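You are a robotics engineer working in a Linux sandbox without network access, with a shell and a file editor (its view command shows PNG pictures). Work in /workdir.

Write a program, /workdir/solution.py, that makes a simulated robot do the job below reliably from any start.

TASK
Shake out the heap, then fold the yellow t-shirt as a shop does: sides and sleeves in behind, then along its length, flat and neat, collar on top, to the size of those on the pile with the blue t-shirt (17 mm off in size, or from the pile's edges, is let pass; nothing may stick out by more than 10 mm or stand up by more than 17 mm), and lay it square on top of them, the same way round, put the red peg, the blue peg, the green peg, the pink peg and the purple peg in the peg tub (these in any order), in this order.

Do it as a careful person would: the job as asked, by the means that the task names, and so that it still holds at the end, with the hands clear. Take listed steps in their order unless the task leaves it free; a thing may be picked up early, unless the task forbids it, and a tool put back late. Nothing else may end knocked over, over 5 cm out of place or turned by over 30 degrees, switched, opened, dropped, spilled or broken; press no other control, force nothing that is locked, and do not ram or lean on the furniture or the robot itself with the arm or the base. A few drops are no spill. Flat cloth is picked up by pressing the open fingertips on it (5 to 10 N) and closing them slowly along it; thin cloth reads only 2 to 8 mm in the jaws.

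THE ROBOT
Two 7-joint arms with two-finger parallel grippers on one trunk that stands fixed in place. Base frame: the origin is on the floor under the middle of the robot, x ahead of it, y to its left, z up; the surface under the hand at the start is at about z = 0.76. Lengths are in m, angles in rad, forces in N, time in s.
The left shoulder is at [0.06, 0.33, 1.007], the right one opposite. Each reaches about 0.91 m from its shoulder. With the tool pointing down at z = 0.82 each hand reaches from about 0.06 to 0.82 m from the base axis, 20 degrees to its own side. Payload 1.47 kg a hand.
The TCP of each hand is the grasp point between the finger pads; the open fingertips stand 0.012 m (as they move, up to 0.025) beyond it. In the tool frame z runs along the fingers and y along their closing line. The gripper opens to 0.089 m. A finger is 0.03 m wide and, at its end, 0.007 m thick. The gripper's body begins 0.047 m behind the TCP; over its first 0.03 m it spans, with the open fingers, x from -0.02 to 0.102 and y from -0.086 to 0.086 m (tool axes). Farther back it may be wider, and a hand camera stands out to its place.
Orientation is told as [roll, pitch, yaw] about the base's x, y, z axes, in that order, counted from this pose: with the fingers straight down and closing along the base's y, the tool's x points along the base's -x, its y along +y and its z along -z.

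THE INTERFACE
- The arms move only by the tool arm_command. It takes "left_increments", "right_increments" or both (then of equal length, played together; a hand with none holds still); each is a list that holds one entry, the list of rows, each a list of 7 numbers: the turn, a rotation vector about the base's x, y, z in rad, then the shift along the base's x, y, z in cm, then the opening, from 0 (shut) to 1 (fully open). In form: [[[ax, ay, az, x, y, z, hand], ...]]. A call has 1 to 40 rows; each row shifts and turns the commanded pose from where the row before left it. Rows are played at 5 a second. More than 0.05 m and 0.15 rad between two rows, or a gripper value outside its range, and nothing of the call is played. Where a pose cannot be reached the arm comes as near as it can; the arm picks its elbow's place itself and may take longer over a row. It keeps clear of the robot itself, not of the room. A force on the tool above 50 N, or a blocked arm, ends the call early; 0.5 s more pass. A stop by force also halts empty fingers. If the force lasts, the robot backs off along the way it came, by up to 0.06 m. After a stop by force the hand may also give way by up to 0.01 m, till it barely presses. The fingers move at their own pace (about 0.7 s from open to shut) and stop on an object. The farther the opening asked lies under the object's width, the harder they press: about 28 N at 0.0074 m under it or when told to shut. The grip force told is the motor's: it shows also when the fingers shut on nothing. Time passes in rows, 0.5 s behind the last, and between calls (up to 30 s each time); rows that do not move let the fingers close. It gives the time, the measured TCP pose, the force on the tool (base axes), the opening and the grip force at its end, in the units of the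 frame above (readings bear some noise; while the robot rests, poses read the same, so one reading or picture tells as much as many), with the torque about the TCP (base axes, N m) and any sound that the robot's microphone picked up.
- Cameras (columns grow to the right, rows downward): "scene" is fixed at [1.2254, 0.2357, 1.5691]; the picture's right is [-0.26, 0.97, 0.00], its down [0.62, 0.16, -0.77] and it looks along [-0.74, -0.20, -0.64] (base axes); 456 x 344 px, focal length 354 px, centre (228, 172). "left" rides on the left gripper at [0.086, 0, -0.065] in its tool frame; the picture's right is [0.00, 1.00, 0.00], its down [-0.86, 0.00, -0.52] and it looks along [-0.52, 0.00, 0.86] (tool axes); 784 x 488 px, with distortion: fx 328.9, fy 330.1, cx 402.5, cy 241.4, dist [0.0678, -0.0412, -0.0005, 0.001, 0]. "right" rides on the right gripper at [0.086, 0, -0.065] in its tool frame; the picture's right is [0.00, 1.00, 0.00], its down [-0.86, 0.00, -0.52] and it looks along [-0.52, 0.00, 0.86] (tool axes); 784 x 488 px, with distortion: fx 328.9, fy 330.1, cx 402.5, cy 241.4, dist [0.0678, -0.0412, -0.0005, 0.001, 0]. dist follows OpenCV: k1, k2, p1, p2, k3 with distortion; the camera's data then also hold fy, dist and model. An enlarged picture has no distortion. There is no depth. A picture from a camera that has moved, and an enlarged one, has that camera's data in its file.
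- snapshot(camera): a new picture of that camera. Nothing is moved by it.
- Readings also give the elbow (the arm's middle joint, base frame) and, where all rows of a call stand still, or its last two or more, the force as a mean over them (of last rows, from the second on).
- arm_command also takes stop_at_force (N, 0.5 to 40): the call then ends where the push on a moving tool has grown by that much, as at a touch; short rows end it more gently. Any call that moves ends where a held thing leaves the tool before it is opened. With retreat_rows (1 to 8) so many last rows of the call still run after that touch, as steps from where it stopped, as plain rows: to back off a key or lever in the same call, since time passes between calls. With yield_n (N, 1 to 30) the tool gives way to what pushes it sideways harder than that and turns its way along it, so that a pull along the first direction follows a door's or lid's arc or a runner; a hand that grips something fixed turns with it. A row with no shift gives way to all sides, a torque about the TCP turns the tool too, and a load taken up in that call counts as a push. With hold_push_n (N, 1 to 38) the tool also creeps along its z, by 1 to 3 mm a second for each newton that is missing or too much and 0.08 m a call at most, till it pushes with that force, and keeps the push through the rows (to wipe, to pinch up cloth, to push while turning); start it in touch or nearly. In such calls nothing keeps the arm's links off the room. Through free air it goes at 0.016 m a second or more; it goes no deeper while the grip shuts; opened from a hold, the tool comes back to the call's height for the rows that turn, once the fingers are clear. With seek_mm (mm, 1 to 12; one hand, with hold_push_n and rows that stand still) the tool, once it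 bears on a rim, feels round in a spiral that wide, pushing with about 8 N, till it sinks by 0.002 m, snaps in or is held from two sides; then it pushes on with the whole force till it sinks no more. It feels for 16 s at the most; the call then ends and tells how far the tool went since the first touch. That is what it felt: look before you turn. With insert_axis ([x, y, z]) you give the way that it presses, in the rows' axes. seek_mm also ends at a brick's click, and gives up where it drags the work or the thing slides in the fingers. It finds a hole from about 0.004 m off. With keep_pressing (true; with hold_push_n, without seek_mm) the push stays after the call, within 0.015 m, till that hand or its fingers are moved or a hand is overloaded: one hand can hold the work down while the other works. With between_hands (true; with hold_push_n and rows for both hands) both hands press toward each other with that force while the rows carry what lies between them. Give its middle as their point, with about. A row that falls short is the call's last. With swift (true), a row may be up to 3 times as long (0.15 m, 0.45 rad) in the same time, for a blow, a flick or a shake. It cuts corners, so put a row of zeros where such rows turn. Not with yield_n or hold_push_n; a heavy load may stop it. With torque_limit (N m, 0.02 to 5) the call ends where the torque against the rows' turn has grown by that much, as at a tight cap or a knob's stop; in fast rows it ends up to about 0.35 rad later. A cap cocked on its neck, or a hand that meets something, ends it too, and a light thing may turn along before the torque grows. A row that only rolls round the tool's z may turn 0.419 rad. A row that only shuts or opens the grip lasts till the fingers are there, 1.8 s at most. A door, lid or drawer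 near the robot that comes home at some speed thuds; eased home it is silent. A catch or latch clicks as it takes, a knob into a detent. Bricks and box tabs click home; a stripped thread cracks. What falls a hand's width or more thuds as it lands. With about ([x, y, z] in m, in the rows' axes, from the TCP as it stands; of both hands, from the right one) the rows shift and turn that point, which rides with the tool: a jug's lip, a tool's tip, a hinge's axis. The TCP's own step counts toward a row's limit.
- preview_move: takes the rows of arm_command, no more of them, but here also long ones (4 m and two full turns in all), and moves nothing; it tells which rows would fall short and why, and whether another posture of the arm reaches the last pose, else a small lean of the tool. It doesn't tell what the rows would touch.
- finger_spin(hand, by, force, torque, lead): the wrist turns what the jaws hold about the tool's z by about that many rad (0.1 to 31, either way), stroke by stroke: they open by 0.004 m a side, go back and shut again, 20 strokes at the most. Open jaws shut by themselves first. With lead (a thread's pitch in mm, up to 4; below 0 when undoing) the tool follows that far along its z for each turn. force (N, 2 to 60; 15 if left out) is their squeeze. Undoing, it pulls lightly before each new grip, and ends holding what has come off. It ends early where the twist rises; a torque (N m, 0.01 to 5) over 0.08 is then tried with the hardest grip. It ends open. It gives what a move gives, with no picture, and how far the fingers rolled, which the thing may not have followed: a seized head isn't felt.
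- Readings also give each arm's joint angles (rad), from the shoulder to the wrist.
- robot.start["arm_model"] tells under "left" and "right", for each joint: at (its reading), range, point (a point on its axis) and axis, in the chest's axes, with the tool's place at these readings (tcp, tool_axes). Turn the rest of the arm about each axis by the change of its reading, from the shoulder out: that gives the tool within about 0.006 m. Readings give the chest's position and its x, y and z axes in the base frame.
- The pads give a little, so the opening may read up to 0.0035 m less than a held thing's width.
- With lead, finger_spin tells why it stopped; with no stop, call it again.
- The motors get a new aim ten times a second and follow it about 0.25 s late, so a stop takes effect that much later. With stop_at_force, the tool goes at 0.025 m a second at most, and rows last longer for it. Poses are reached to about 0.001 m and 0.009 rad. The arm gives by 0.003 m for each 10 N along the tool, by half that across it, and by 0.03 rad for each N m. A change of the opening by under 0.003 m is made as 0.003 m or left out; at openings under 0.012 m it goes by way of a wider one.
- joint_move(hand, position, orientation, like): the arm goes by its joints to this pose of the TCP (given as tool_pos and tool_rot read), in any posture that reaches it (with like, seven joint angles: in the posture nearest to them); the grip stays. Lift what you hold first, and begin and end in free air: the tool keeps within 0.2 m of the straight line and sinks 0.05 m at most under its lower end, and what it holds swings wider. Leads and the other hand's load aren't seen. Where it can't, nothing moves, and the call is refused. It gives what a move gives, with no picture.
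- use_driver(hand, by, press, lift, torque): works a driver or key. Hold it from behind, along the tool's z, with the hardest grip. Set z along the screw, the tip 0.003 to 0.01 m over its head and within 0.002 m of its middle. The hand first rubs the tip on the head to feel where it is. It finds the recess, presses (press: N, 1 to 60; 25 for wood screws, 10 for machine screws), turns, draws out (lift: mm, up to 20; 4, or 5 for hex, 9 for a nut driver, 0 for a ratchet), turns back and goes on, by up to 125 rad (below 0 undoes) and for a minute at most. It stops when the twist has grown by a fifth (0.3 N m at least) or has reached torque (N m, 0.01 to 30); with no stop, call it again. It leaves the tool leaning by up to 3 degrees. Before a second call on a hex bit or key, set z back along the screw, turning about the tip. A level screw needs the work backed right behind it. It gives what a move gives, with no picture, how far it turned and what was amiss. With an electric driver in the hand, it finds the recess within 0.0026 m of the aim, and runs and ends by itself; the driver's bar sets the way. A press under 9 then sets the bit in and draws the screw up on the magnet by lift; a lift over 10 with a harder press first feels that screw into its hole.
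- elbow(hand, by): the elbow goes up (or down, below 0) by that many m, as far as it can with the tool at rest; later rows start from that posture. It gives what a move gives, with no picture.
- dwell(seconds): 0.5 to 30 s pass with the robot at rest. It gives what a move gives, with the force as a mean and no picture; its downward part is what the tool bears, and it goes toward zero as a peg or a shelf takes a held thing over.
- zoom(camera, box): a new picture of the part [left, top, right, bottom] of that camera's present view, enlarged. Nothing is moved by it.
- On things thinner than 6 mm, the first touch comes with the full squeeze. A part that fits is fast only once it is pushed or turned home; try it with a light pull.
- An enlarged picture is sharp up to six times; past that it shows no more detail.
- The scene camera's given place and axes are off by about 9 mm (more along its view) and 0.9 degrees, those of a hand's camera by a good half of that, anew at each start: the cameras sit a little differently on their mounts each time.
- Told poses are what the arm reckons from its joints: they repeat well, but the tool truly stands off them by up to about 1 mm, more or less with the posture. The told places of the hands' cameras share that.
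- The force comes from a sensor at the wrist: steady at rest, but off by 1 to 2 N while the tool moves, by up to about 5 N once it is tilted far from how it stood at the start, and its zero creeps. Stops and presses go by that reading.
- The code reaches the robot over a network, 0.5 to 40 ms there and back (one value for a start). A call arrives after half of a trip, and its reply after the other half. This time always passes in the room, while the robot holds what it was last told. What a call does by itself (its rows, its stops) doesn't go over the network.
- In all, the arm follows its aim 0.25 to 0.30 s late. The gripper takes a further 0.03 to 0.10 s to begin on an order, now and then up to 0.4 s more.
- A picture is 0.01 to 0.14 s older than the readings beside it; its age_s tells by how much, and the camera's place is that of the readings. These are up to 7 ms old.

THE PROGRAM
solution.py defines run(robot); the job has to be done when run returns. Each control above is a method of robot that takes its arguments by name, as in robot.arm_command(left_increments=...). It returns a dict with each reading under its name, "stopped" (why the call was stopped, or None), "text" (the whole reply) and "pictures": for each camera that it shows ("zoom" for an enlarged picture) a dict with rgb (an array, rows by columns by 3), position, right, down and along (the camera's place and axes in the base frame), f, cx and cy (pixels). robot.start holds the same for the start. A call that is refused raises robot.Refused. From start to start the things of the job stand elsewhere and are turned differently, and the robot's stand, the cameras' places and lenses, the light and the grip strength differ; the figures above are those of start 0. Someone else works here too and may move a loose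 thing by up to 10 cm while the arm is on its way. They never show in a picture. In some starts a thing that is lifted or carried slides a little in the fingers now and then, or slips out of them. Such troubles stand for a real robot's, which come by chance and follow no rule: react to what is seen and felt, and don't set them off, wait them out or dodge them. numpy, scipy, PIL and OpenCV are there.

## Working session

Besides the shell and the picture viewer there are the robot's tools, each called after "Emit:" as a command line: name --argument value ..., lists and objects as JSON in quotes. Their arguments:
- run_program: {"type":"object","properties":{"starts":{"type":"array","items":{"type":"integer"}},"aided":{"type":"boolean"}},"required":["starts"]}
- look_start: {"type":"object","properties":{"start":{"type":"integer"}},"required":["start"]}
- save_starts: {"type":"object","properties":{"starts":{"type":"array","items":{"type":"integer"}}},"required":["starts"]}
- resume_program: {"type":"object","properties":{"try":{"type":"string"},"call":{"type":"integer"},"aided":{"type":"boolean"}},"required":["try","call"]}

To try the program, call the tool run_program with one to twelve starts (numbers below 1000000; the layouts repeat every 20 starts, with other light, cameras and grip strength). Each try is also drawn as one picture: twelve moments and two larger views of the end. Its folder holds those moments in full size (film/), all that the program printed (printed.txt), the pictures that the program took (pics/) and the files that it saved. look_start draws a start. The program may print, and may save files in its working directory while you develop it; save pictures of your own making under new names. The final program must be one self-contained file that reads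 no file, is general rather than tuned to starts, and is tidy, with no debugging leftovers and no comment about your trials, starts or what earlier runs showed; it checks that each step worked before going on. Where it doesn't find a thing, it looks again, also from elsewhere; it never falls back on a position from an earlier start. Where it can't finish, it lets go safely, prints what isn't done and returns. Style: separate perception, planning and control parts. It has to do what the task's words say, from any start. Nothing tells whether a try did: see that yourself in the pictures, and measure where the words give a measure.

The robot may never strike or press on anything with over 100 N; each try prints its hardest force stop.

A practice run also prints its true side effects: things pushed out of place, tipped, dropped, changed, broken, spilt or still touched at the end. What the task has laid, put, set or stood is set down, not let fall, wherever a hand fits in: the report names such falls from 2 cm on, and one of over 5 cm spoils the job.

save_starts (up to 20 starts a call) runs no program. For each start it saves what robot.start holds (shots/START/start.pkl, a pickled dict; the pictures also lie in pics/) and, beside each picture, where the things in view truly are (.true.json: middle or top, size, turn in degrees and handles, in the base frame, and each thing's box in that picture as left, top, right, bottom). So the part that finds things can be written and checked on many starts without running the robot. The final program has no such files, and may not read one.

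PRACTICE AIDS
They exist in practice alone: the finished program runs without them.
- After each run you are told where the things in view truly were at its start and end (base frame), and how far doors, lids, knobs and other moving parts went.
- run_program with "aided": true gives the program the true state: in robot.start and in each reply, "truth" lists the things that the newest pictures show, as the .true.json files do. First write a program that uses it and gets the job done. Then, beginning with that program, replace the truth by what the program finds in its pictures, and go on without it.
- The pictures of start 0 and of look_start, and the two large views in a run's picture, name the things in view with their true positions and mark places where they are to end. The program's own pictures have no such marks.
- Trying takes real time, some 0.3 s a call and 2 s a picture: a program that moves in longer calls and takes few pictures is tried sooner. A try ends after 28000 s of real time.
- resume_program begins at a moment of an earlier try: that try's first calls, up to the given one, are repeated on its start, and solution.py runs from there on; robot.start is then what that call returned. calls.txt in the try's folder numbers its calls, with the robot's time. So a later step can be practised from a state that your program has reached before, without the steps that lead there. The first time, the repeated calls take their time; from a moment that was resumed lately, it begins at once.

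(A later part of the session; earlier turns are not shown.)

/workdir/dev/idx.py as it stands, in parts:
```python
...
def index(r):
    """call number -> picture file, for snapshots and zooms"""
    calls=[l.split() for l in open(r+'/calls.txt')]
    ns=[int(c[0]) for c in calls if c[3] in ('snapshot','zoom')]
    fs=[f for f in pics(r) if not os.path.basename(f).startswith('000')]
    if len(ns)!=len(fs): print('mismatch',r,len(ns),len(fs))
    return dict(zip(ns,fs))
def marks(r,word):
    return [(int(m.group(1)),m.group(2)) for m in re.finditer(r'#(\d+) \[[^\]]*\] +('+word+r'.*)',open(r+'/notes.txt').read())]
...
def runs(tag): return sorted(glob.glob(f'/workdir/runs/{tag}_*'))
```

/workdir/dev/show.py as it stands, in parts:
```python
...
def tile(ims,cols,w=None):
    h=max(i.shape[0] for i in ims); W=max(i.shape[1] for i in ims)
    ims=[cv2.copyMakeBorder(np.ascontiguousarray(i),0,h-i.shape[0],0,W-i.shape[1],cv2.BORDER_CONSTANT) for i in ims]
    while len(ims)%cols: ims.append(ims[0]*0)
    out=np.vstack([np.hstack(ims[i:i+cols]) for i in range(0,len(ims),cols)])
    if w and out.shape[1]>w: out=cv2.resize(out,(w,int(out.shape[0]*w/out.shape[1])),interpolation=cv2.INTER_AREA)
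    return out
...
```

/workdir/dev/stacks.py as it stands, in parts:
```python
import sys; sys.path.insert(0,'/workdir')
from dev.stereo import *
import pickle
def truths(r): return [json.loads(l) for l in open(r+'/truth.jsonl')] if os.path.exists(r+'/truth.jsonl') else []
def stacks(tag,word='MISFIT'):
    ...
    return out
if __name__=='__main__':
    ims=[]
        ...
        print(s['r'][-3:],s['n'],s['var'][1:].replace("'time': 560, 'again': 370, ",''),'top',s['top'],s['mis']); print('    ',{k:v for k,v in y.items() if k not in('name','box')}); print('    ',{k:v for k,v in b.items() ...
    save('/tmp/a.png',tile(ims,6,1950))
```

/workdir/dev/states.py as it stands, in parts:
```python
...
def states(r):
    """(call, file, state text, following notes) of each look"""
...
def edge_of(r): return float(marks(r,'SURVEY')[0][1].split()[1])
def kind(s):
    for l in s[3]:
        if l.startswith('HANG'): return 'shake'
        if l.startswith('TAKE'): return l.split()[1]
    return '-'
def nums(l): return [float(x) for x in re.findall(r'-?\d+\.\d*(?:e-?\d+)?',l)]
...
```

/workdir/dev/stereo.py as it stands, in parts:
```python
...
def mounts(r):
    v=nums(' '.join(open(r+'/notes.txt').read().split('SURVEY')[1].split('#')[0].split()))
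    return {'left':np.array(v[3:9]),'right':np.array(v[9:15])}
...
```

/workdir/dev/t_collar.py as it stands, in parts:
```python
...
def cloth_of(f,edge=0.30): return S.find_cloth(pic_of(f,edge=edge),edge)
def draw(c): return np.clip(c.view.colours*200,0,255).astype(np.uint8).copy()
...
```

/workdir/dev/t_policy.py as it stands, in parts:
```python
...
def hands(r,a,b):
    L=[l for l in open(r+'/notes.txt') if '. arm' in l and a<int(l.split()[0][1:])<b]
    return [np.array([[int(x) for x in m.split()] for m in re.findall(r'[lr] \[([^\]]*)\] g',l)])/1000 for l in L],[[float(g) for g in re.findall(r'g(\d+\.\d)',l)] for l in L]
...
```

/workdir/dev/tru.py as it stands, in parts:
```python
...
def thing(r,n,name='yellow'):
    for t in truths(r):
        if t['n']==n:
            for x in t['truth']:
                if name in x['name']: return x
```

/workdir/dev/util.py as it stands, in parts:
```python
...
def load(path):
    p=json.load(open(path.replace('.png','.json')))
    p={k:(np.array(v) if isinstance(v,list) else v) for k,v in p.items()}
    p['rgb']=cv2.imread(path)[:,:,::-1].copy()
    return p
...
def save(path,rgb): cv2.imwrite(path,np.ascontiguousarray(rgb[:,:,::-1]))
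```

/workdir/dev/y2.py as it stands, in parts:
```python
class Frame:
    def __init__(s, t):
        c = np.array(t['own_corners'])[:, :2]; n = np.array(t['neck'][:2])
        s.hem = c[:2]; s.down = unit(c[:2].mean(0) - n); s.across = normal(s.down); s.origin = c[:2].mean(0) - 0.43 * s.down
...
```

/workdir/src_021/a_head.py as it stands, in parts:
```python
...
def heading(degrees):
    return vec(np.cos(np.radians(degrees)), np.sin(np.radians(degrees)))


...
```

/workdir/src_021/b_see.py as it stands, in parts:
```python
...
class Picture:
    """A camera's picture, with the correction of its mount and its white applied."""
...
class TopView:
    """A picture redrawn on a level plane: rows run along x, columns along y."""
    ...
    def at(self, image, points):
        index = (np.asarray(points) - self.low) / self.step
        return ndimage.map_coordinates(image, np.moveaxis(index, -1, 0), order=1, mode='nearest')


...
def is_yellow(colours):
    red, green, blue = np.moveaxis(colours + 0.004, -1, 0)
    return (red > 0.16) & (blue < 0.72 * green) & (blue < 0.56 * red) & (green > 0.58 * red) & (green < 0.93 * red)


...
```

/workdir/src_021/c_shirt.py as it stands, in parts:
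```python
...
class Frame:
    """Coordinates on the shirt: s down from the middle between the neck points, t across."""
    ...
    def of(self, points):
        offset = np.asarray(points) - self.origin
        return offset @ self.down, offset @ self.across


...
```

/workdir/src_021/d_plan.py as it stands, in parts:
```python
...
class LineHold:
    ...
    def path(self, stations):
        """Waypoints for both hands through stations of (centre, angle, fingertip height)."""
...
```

```bash
cd /workdir && ls runs | cut -c1-3 | uniq -c; cat > dev/t_tri.py <<'E'
import sys; sys.path.insert(0,'/workdir')
from dev.states import *
from dev.tru import thing
def shaken(tags=('021','018','017')):
    out=[]
    for tag in tags:
        for r in runs(tag):
            if not os.path.exists(r+'/notes.txt') or not marks(r,'SURVEY'): continue
            ss=states(r)
            for i,(a,s) in enumerate(zip(ss,ss[1:])):
                if (kind(a)=='shake' or any(l.startswith('HANG') for l in a[3])) and not any('TROUBLE' in l for l in a[3]):
                    out.append((r,s,ss[i+2] if i+2<len(ss) else None))
    return out
if __name__=='__main__':
    ims=[]
    for r,s,nx in shaken(sys.argv[1].split(',')):
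        if kind(s) in ('side','first'): continue
        try: c=cloth_of(s[1],edge_of(r))
        except S.Trouble: continue
        im=draw(c); t=thing(r,s[0]) if os.path.exists(r+'/truth.jsonl') else None
        if t:
            for i,p in enumerate(t['own_corners']): cv2.circle(im,px(c,p[:2]),8,(0,255,0) if i<2 else (255,0,255),-1)
            cv2.circle(im,px(c,t['neck'][:2]),8,(0,255,255),-1)
        ims.append(fin(c,im,f"{r[-3:]}#{s[0]} {kind(s)}>{kind(nx) if nx else ''}\na{c.area*1000:.0f}",0.38,(-0.08,0.48))[:165])
    print(len(ims)); save('/tmp/a.png',tile(ims,9,1950))
E
rm -f /tmp/a.png; python3 dev/t_tri.py 021,018
```

```text
      1 002
      2 003
      1 004
      1 005
      1 006
      1 007
      1 008
      1 009
      1 010
      1 012
      1 013
      8 014
      1 015
      1 016
     12 017
     12 018
      1 019
      1 020
     12 021
57
```

View /tmp/a.png

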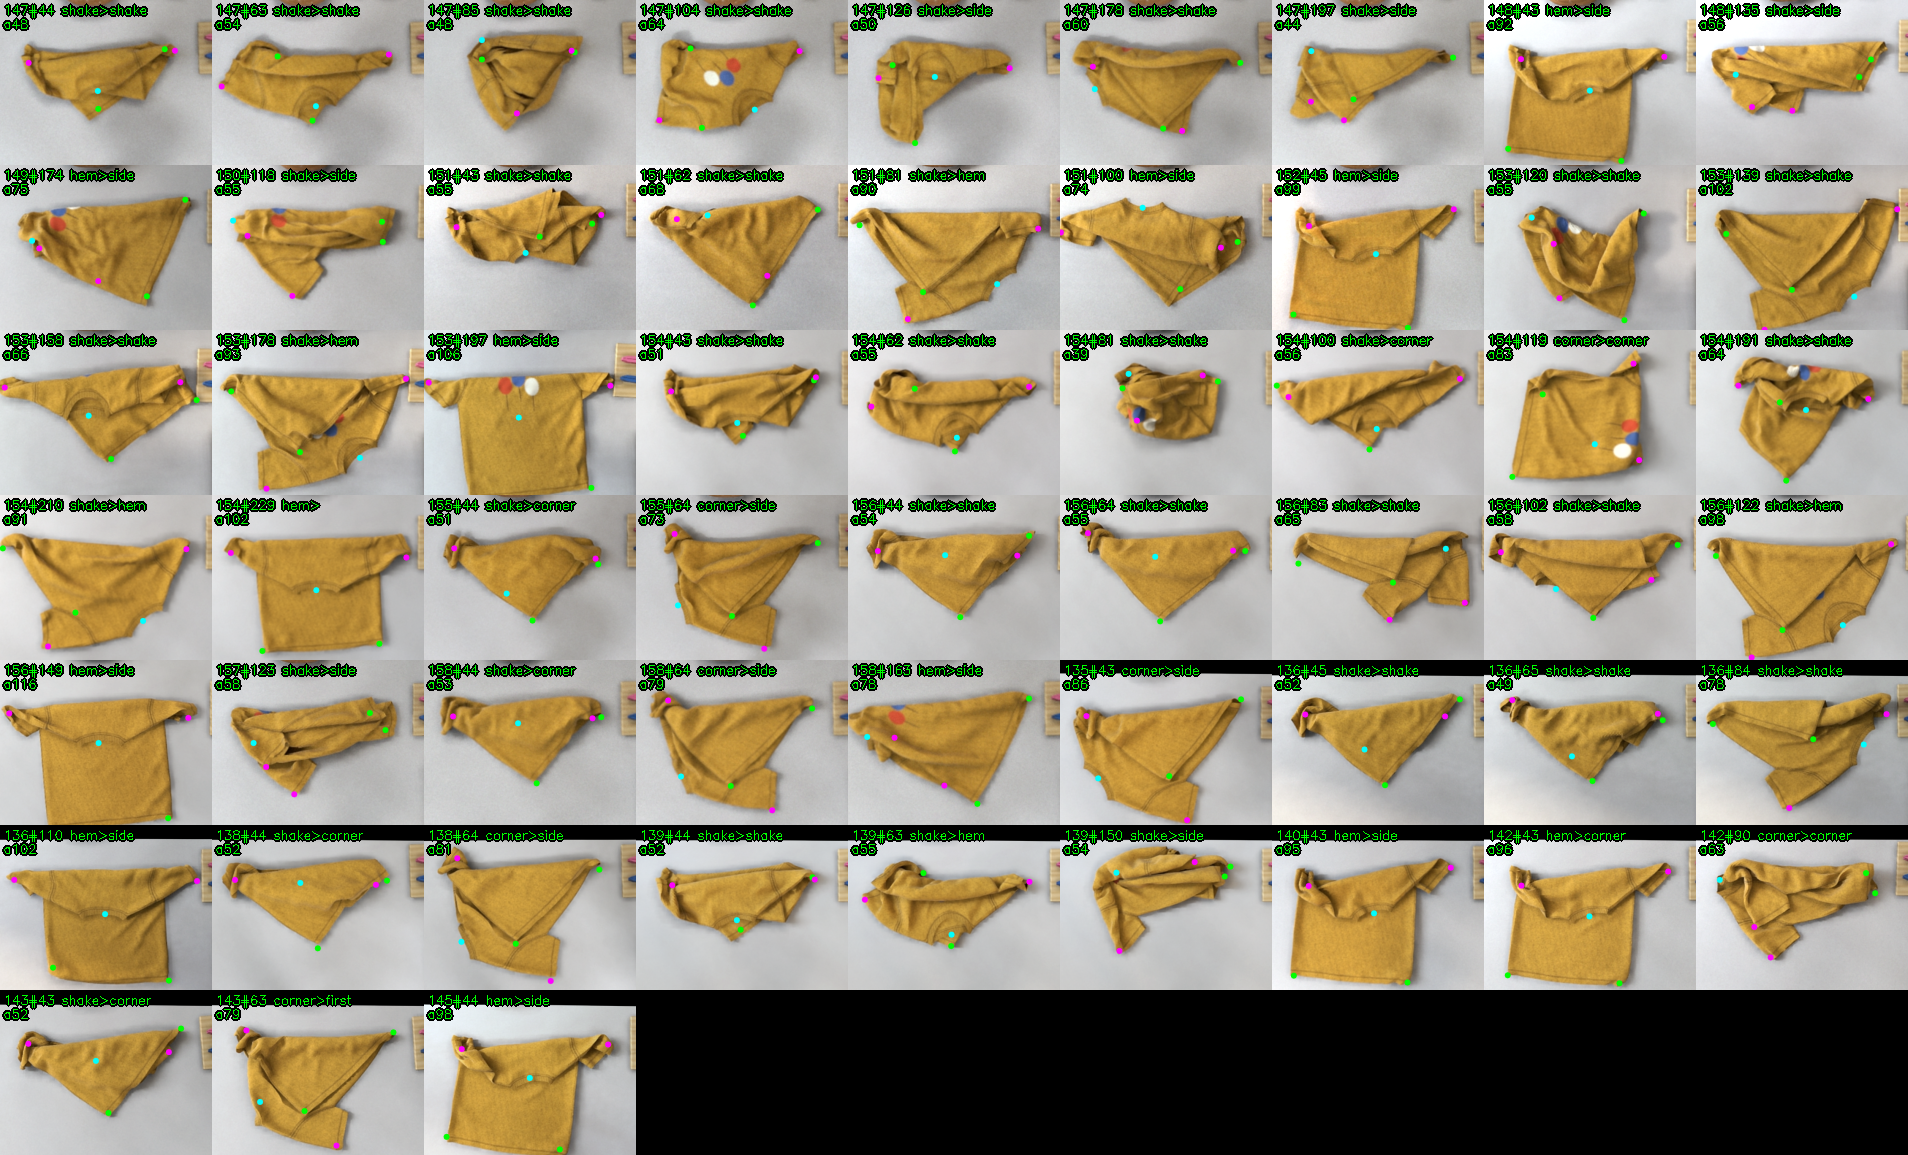

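```bash
cd /workdir && cat > /tmp/m.py <<'E'
import sys; sys.path.insert(0,'/workdir')
from dev.t_tri import *
from dev.tru import truths
for tag in ('021','018'):
  for r in runs(tag):
    ss=states(r)
    for a,s in zip(ss,ss[1:]):
        L=[l for l in a[3] if l.startswith('length')]
        if not L: continue
        n=[m for m in marks(r,'low end') if a[0]<m[0]<s[0]][-1]
        e=np.array(nums(n[1])[:3]); t=thing(r,n[0])
        if not t: continue
        hold=e-np.array(nums(n[1])[3:6])
        P=np.array(t['own_corners']+[t['neck']]); names=['h','h','s','s','n']
        top=np.argmax(P[:,2]); o=np.argsort(P[:,2])[:3]
        print(r[-3:],s[0],kind(s).ljust(6),'a%3.0f'%(float(s[2].split()[3])*1000),'L%d gl%.1f gr%.1f'%tuple(np.array(nums(L[0]))*1000),'top',names[top],int((hold[2]-P[top,2])*1000),' low:',' '.join(f"{names[i]}{((P[i]-e)*1000).round().astype(int).tolist()}" for i in o))
E
python3 /tmp/m.py
```

```text
147 44 shake  a 51 L389 gl6.8 gr3.2 top s 8  low: s[-12, -12, 9] h[28, 7, 11] h[-56, -35, 177]
147 63 shake  a 57 L354 gl4.8 gr2.8 top s 14  low: s[2, -2, 16] h[90, 57, 157] n[-11, 80, 219]
147 85 shake  a 50 L220 gl5.2 gr2.4 top n -31  low: h[7, 2, 14] s[-19, 2, 29] s[-27, 18, 55]
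147 104 shake  a 67 L315 gl7.2 gr2.8 top h 13  low: s[28, -9, 14] n[-4, 97, 83] s[-127, 34, 132]
147 126 shake  a 52 L276 gl6.4 gr4.8 top h 18  low: s[-12, 5, 11] h[9, 53, 60] n[-60, 49, 209]
147 146 side   a 84 L414 gl6.0 gr2.8 top s -3  low: h[-4, 8, -3] s[68, 82, 50] h[23, 50, 129]
147 178 shake  a 63 L384 gl6.8 gr2.8 top s 19  low: h[0, -2, -1] s[37, 113, 81] h[-8, 86, 140]
147 197 shake  a 47 L332 gl2.8 gr4.0 top n -10  low: h[20, 14, -18] s[-13, 93, 154] s[-102, 31, 172]
147 216 side   a 88 L426 gl4.4 gr3.6 top s 15  low: h[-14, -10, 6] s[15, 41, 54] h[32, -74, 168]
148 43 hem    a 93 L386 gl6.2 gr2.7 top s 9  low: h[36, 25, 4] s[-6, -4, 5] h[-49, -31, 172]
148 135 shake  a 57 L432 gl2.3 gr3.1 top n 67  low: h[-49, -54, 52] h[-60, -21, 74] s[38, 91, 218]
148 156 side   a 86 L408 gl4.3 gr4.7 top s 10  low: h[-10, -12, 9] s[-8, 88, 26] h[-64, 16, 158]
149 44 side   a 85 L381 gl5.9 gr2.3 top s -4  low: h[0, -5, -2] s[-9, 46, 43] h[-23, 60, 137]
149 174 hem    a 72 L389 gl3.6 gr3.2 top n 26  low: h[-15, -20, 14] h[-7, 69, 33] s[62, 105, 169]
150 44 side   a 87 L385 gl6.9 gr2.6 top s -5  low: h[-3, -3, 1] s[-12, 40, 47] h[-19, 25, 138]
150 118 shake  a 54 L346 gl3.6 gr5.9 top s 4  low: h[-6, 8, 22] h[-35, 46, 27] s[2, 50, 329]
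150 139 side   a 89 L418 gl4.0 gr2.3 top s 11  low: h[-1, -3, 0] s[14, 141, 28] h[-78, 43, 153]
151 43 shake  a 55 L390 gl5.9 gr3.3 top s 10  low: h[26, 11, 5] s[-12, -13, 6] h[-59, -42, 172]
151 62 shake  a 67 L376 gl5.0 gr2.3 top s -8  low: h[-9, -4, 0] s[-10, -116, 84] h[84, -71, 101]
151 81 shake  a 90 L410 gl4.0 gr2.3 top h 10  low: s[-25, -23, 11] n[-20, 96, 62] s[-26, 23, 166]
151 100 hem    a 74 L446 gl4.0 gr1.7 top s 0  low: h[51, 20, -14] s[-45, -65, 45] h[9, 7, 132]
151 147 side   a 70 L377 gl7.6 gr4.0 top s 4  low: h[0, 1, -1] s[14, 69, 49] h[-12, 94, 139]
151 207 side   a 95 L439 gl5.0 gr3.6 top s -24  low: h[-7, 2, -3] s[24, 82, 37] h[-31, 4, 151]
152 45 hem    a 97 L387 gl6.4 gr2.4 top s 9  low: h[28, 31, 1] s[-8, -2, 4] h[-52, -32, 167]
153 44 side   a 90 L381 gl6.4 gr2.6 top s -2  low: h[2, -3, -3] s[-13, 52, 40] h[-27, 65, 133]
153 120 shake  a 55 L271 gl6.7 gr2.9 top h -9  low: h[-16, -23, 9] s[83, -34, 145] s[42, 6, 229]
153 139 shake  a101 L381 gl3.8 gr2.6 top h 14  low: s[11, -55, -32] n[24, 114, 18] s[-15, 7, 99]
153 158 shake  a 66 L479 gl1.9 gr2.9 top s 2  low: h[37, 20, -14] s[-38, -21, 22] h[-70, -12, 145]
153 178 shake  a 93 L427 gl4.5 gr2.6 top h 7  low: s[-2, -8, 6] n[-97, 69, 61] s[-100, 112, 139]
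153 197 hem    a106 L470 gl2.9 gr3.2 top s -15  low: h[-68, 100, 5] s[5, -9, 14] h[-44, -61, 150]
154 43 shake  a 50 L388 gl6.4 gr3.2 top s 6  low: s[-8, -8, 7] h[36, 3, 11] h[-61, -25, 177]
154 62 shake  a 54 L362 gl4.8 gr3.5 top s 18  low: s[3, -1, 17] h[83, 67, 120] n[-36, 66, 225]
154 81 shake  a 39 L228 gl4.5 gr2.9 top n -26  low: h[-21, 13, 9] s[-34, 0, 41] s[-16, -25, 49]
154 100 shake  a 56 L460 gl3.5 gr2.9 top h -19  low: s[5, 6, 10] n[-1, 123, 215] h[18, 129, 220]
154 119 corner a 82 L238 gl4.5 gr2.6 top n -15  low: h[-47, 43, 10] s[-11, 8, 20] s[-29, 71, 60]
154 191 shake  a 64 L290 gl7.7 gr2.6 top s 15  low: s[16, 35, -11] h[67, 76, 29] n[-11, 75, 169]
154 210 shake  a 89 L442 gl3.5 gr2.6 top h 16  low: s[14, -54, 21] n[10, -118, 97] s[-106, -31, 201]
154 229 hem    a101 L416 gl3.2 gr3.5 top s 8  low: h[82, 108, -5] s[-10, 6, 9] h[-56, 133, 159]
155 44 shake  a 51 L386 gl7.1 gr2.7 top s -5  low: h[0, -5, 0] s[-15, 48, 39] h[-26, 34, 140]
155 64 corner a 73 L362 gl4.4 gr3.1 top s -39  low: h[-3, -5, -1] s[10, 33, 25] h[-6, 90, 135]
155 159 side   a 92 L470 gl3.7 gr2.4 top s -7  low: h[-12, -12, 5] s[63, -43, 40] h[-21, 28, 163]
156 44 shake  a 50 L381 gl6.0 gr2.4 top s -4  low: h[2, -6, -4] s[-12, 44, 39] h[-24, 89, 137]
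156 64 shake  a 52 L375 gl4.4 gr4.0 top s -24  low: h[-3, -12, 0] s[5, 26, 30] h[44, 115, 154]
156 83 shake  a 61 L388 gl4.4 gr3.2 top h 22  low: s[62, 64, -31] n[-20, 21, 30] s[-36, 9, 132]
156 102 shake  a 55 L455 gl3.6 gr4.0 top s -5  low: h[5, -10, -6] s[-2, -42, 56] h[-97, -71, 164]
156 122 shake  a 92 L432 gl4.0 gr2.4 top h 0  low: s[0, -8, 3] n[-15, 137, 73] s[-51, 34, 150]
156 149 hem    a109 L441 gl4.4 gr4.4 top s -22  low: h[-58, 91, -18] s[-19, 1, 5] h[-16, 18, 126]
157 44 side   a 79 L373 gl6.5 gr2.3 top s 0  low: h[2, -2, -2] s[-29, 90, 42] h[-50, 81, 128]
157 123 shake  a 59 L426 gl2.9 gr2.0 top n 76  low: h[2, -95, 50] h[-38, -80, 87] s[43, 45, 194]
157 142 side   a 88 L421 gl3.6 gr3.2 top s 5  low: h[-7, -7, 4] s[-3, 88, 24] h[12, 66, 162]
158 44 shake  a 51 L365 gl6.4 gr4.1 top s -3  low: h[-1, -19, -19] s[-26, 31, 23] h[-38, 17, 117]
158 64 corner a 77 L379 gl4.8 gr3.2 top s -36  low: h[-13, -7, 1] s[-13, 73, 28] h[32, 119, 153]
158 163 hem    a 75 L390 gl3.2 gr3.2 top n 38  low: h[-2, -17, 4] h[-3, 92, 40] s[46, 118, 157]
135 43 corner a 88 L380 gl6.4 gr2.3 top s -4  low: h[2, 1, -4] s[-11, 57, 39] h[-25, 57, 134]
136 45 shake  a 52 L377 gl6.9 gr3.6 top s -4  low: h[-1, -8, -11] s[-12, 45, 31] h[-21, 28, 129]
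136 65 shake  a 49 L370 gl4.1 gr3.2 top s -21  low: h[-6, -17, 4] s[-29, 27, 26] h[-70, 110, 147]
136 84 shake  a 78 L412 gl4.3 gr3.2 top h 22  low: s[32, -18, 1] n[-9, 29, 57] s[-79, -28, 146]
136 110 hem    a103 L409 gl5.2 gr2.4 top s 12  low: h[34, 123, -23] s[-17, 9, 4] h[-46, 5, 147]
137 44 side   a 91 L381 gl6.4 gr2.8 top s -3  low: h[2, -9, -1] s[-25, 48, 37] h[-40, 65, 134]
138 44 shake  a 52 L380 gl6.5 gr4.1 top s -4  low: h[0, -3, -4] s[-12, 48, 36] h[-27, 47, 134]
138 64 corner a 82 L375 gl5.3 gr3.2 top s -25  low: h[-7, -7, 0] s[6, 37, 23] h[-54, 86, 151]
139 44 shake  a 53 L394 gl6.8 gr3.2 top s 9  low: s[-18, -17, 11] h[24, -4, 16] h[-28, -33, 177]
139 63 shake  a 56 L341 gl4.9 gr2.9 top s 41  low: s[14, 13, 3] h[-38, -59, 110] n[-52, 31, 239]
139 94 hem    a 33 L195 gl4.0 gr4.0 top n -18  low: h[48, -17, 1] s[-6, 1, 2] s[-37, -44, 37]
139 150 shake  a 55 L306 gl7.9 gr5.6 top n -7  low: h[-13, 22, 12] h[20, -22, 15] s[-52, -69, 139]
139 169 side   a 92 L423 gl4.3 gr2.3 top s 2  low: h[-6, 4, -1] s[-6, 66, 33] h[-34, 82, 163]
140 43 hem    a 97 L386 gl6.4 gr2.6 top s 12  low: h[35, 32, -2] s[-2, -3, 0] h[-45, -34, 165]
141 45 side   a 89 L384 gl6.8 gr2.7 top s -3  low: h[1, 1, -2] s[-11, 48, 40] h[-25, 51, 137]
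142 43 hem    a 96 L385 gl6.4 gr2.8 top s 11  low: s[-6, -2, 2] h[37, 19, 3] h[-58, -23, 171]
142 90 corner a 62 L333 gl4.4 gr4.8 top n 17  low: h[15, 46, -1] h[1, -55, 33] s[-53, 77, 125]
142 131 side   a 99 L415 gl4.4 gr2.3 top s 8  low: h[1, 0, -3] s[-17, 112, 16] h[-13, 88, 150]
143 43 shake  a 50 L382 gl7.2 gr3.6 top s -4  low: h[3, -1, -3] s[-14, 46, 37] h[-22, 33, 135]
143 63 corner a 75 L359 gl4.8 gr3.2 top s -27  low: h[-3, -7, -1] s[19, 43, 23] h[-13, 98, 131]
144 44 side   a 89 L381 gl6.4 gr2.3 top s -3  low: h[2, -10, -1] s[-23, 41, 38] h[-35, 87, 135]
144 141 side   a 88 L428 gl4.9 gr2.3 top s 7  low: h[4, -3, -4] s[60, 91, 62] h[-16, 154, 135]
145 44 hem    a 97 L382 gl6.4 gr2.3 top s 9  low: h[38, 35, -3] s[-2, -1, 0] h[-30, -26, 162]
146 43 side   a 88 L386 gl6.4 gr2.7 top s -2  low: h[1, -8, 3] s[-18, 47, 40] h[-34, 81, 139]
```

```bash
cd /workdir && cat > /tmp/m.py <<'E'
import sys; sys.path.insert(0,'/workdir')
from dev.stacks import *
def hmap(ps,lo,hi,zs,step=0.001):
    cost=[]
    for z in zs:
        vs=[];ok=[]
        for p in ps:
            c=S.TopView(p,lo,hi,z,step).colours
            g=np.log(c[...,:2].sum(-1)+0.05)
            g=cv2.GaussianBlur(g,(0,0),0.8)-cv2.GaussianBlur(g,(0,0),3)
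            g/=np.sqrt(cv2.GaussianBlur(g*g,(0,0),3))+2e-3
            vs.append(g)
        cost.append([cv2.GaussianBlur(vs[i]*vs[j],(0,0),4.5) for i,j in ((0,2),(1,2),(0,1))])
    cost=np.array(cost); cost=np.sort(cost,1); sc=0.5*cost[:,2]+0.5*cost.mean(1)
    sc=ndimage.gaussian_filter1d(sc,1,0)
    return zs[sc.argmax(0)],sc.max(0)
ims=[]
for s in stacks('021')+stacks('021','PATTED'):
    lo=s['centre']-(0.135,0.12); hi=s['centre']+(0.135,0.12)
    h,c=hmap(s['ps'],lo,hi,np.arange(0.795,0.86,0.001))
    v=S.TopView(s['ps'][-1],lo,hi,0.825); m=ndimage.binary_erosion(ndimage.binary_fill_holes(S.is_yellow(v.colours)),iterations=4)
    h=ndimage.median_filter(h,9); good=m&(c>0.4)
    f=S.Frame(s['centre'],S.heading(s['angle'])); a,t=f.of(v.points)
    floor=np.median(h[good&(a>0.085)&(np.abs(t)<0.02)])
    i=np.unravel_index(np.argmax(np.where(good,h,0)),h.shape)
    y=s['truth']['yellow t-shirt']
    print(s['r'][-3:],s['n'],'truth top',y['top_z'],'centre',y['centre'][2],'stereo max %.3f med %.3f floor %.3f'%(h[i],np.median(h[good]),floor),'max-med %d max-floor %d'%((h[i]-np.median(h[good]))*1000,(h[i]-floor)*1000),'at',int(a[i]*1000),int(t[i]*1000),'good %.2f'%(good.sum()/m.sum()),'level',s['top'])
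    im=cv2.applyColorMap(np.clip((h-floor)/0.036*255,0,255).astype(np.uint8),cv2.COLORMAP_TURBO)[...,::-1].copy(); im[~good]//=4
    cv2.circle(im,(int(i[1]),int(i[0])),5,(255,255,255),1)
    ims.append(lab(cv2.resize(im[::-1,::-1],None,fx=1.2,fy=1.2),f"{s['r'][-3:]}#{s['n']} {y['top_z']}"))
save('/tmp/a.png',tile(ims,5,1900))
E
rm -f /tmp/a.png; time python3 /tmp/m.py
```

```text
148 114 truth top 0.836 centre 0.814 stereo max 0.859 med 0.822 floor 0.804 max-med 37 max-floor 55 at -113 60 good 0.96 level 0.8004
149 131 truth top 0.837 centre 0.816 stereo max 0.859 med 0.823 floor 0.802 max-med 36 max-floor 57 at -105 -46 good 0.97 level 0.8026
149 239 truth top 0.839 centre 0.815 stereo max 0.859 med 0.823 floor 0.804 max-med 36 max-floor 55 at 101 42 good 0.97 level 0.8026
150 97 truth top 0.834 centre 0.814 stereo max 0.859 med 0.827 floor 0.810 max-med 32 max-floor 49 at -111 -8 good 0.97 level 0.8067
150 249 truth top 0.836 centre 0.813 stereo max 0.859 med 0.824 floor 0.807 max-med 35 max-floor 52 at -112 -11 good 0.99 level 0.8067
152 149 truth top 0.841 centre 0.817 stereo max 0.859 med 0.834 floor 0.814 max-med 25 max-floor 45 at -110 34 good 0.97 level 0.8112
153 99 truth top 0.836 centre 0.814 stereo max 0.859 med 0.822 floor 0.806 max-med 37 max-floor 53 at -107 13 good 0.97 level 0.8023
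155 214 truth top 0.834 centre 0.814 stereo max 0.856 med 0.826 floor 0.805 max-med 30 max-floor 51 at -110 81 good 0.98 level 0.8047
156 242 truth top 0.837 centre 0.815 stereo max 0.859 med 0.825 floor 0.802 max-med 34 max-floor 57 at -109 15 good 0.97 level 0.8038
157 102 truth top 0.839 centre 0.814 stereo max 0.859 med 0.829 floor 0.810 max-med 30 max-floor 49 at -110 -30 good 0.96 level 0.8092
158 141 truth top 0.834 centre 0.814 stereo max 0.859 med 0.823 floor 0.806 max-med 36 max-floor 53 at -106 -8 good 0.94 level 0.8013
158 251 truth top 0.836 centre 0.815 stereo max 0.859 med 0.823 floor 0.805 max-med 36 max-floor 54 at -104 63 good 0.93 level 0.8013
149 152 truth top 0.836 centre 0.813 stereo max 0.859 med 0.818 floor 0.801 max-med 41 max-floor 58 at -106 -26 good 0.98 level 0.8026
152 170 truth top 0.837 centre 0.814 stereo max 0.859 med 0.829 floor 0.810 max-med 30 max-floor 49 at -108 8 good 0.98 level 0.8112
158 272 truth top 0.832 centre 0.812 stereo max 0.859 med 0.820 floor 0.806 max-med 39 max-floor 53 at -105 -3 good 0.95 level 0.8013
real	0m27.496s
user	0m26.136s
sys	0m1.492s
```

View /tmp/a.png

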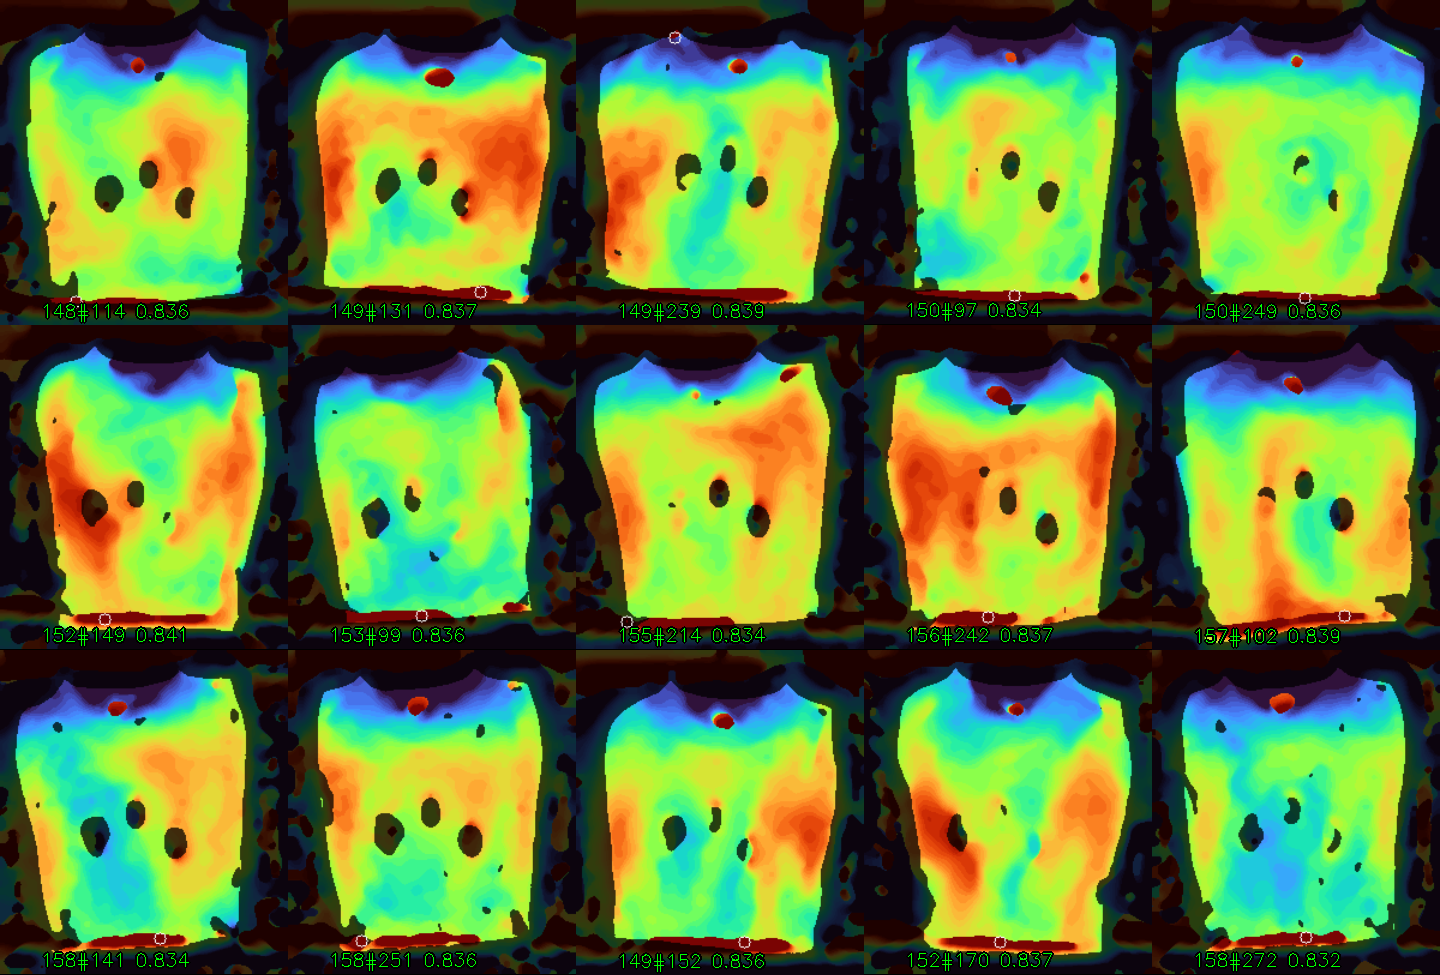

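```bash
cd /workdir && cat > /tmp/m.py <<'E'
import sys; sys.path.insert(0,'/workdir')
from dev.stacks import *
ims=[]
for s in stacks('021'):
    r=s['r']; ix=index(r)
    n=[m for m in marks(r,'PEEK hang') if m[0]<s['n']][-1][0]
    f=ix[n+1]; p=load(f)
    ims.append(lab(cv2.resize(p['rgb'],(470,int(470*p['rgb'].shape[0]/p['rgb'].shape[1])),interpolation=cv2.INTER_AREA),f"{r[-3:]}#{s['n']}"))
print(p['rgb'].shape)
save('/tmp/a.png',tile(ims,4,1900))
E
rm -f /tmp/a.png; python3 /tmp/m.py
```

```text
(344, 456, 3)
```

View /tmp/a.png

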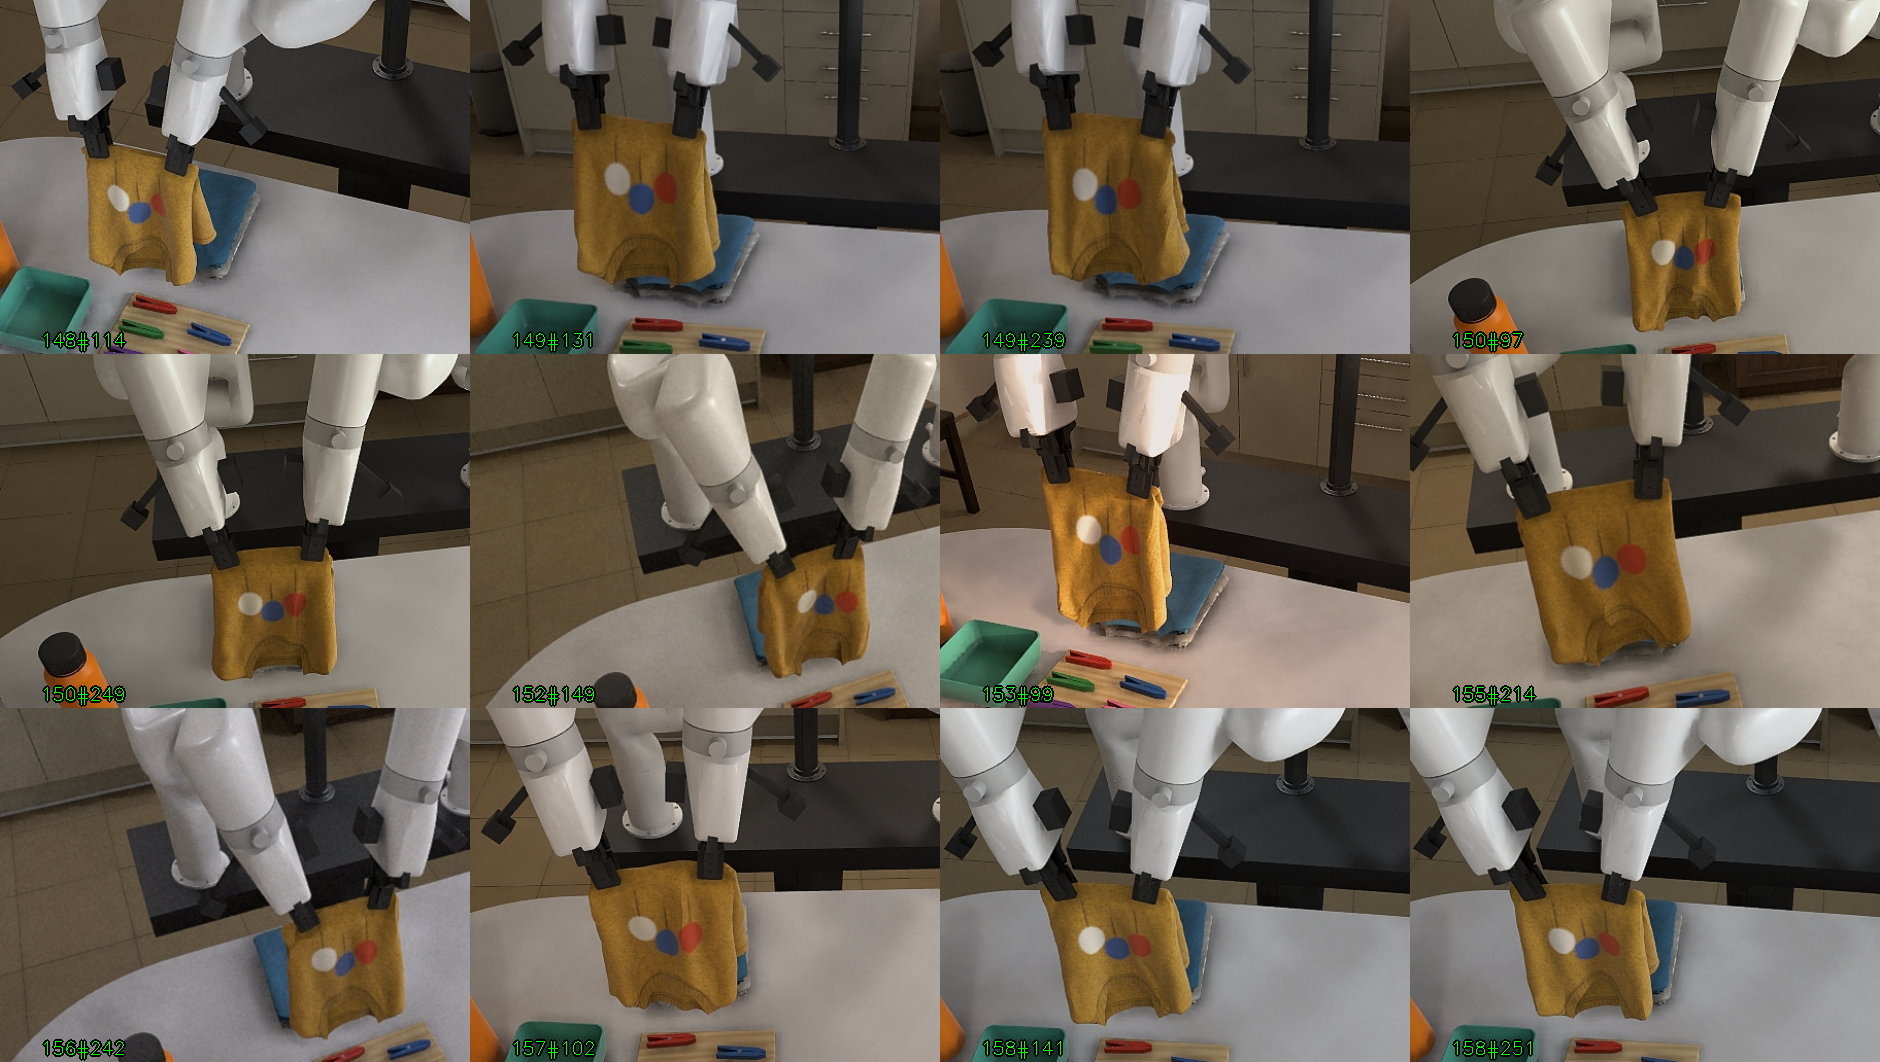

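```bash
cd /workdir && cat > /tmp/m.py <<'E'
import sys; sys.path.insert(0,'/workdir')
from dev.stacks import *
ims=[]
for s in stacks('021'):
    if "'pitch': 25" in s['var']: continue
    r=s['r']; ix=index(r); M=mounts(r)
    n=[m for m in marks(r,'PEEK laid') if m[0]<s['n']][-1][0]
    lo=s['centre']-(0.145,0.135); hi=s['centre']+(0.145,0.135)
    f=S.Frame(s['centre'],S.heading(s['angle']))
    if len(ims)==0: raw=[load(ix[n+k])['rgb'] for k in (2,3)]; print([load(ix[n+k])['position'] for k in (2,3)])
    for p,nm in ((S.Picture(load(ix[n+2]),M['left']),'L'),(S.Picture(load(ix[n+3]),M['right']),'R'),(S.Picture(load(s['files'][-1]),M['right']),'end')):
        im=S.TopView(p,lo,hi,s['top']+0.014,0.0009).colours.astype(np.uint8)[::-1,::-1].copy()
        q=[f.at(a*s['length']/2,b*s['width']/2) for a,b in ((1,1),(1,-1),(-1,-1),(-1,1))]
        q=np.array([[(hi[1]-p[1])/0.0009,(hi[0]-p[0])/0.0009] for p in q]).round().astype(np.int32)
        cv2.polylines(im,[q],True,(255,255,255),1)
        ims.append(lab(im,f"{r[-3:]} {nm}"))
a=tile(ims,6,1900); b=np.hstack(raw); b=cv2.resize(b,(a.shape[1],int(b.shape[0]*a.shape[1]/b.shape[1])))
save('/tmp/a.png',np.vstack([a,b]))
E
rm -f /tmp/a.png; python3 /tmp/m.py
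```

```text
[array([ 0.3464, -0.0712,  0.8895]), array([ 0.3578, -0.3913,  0.8876])]
```

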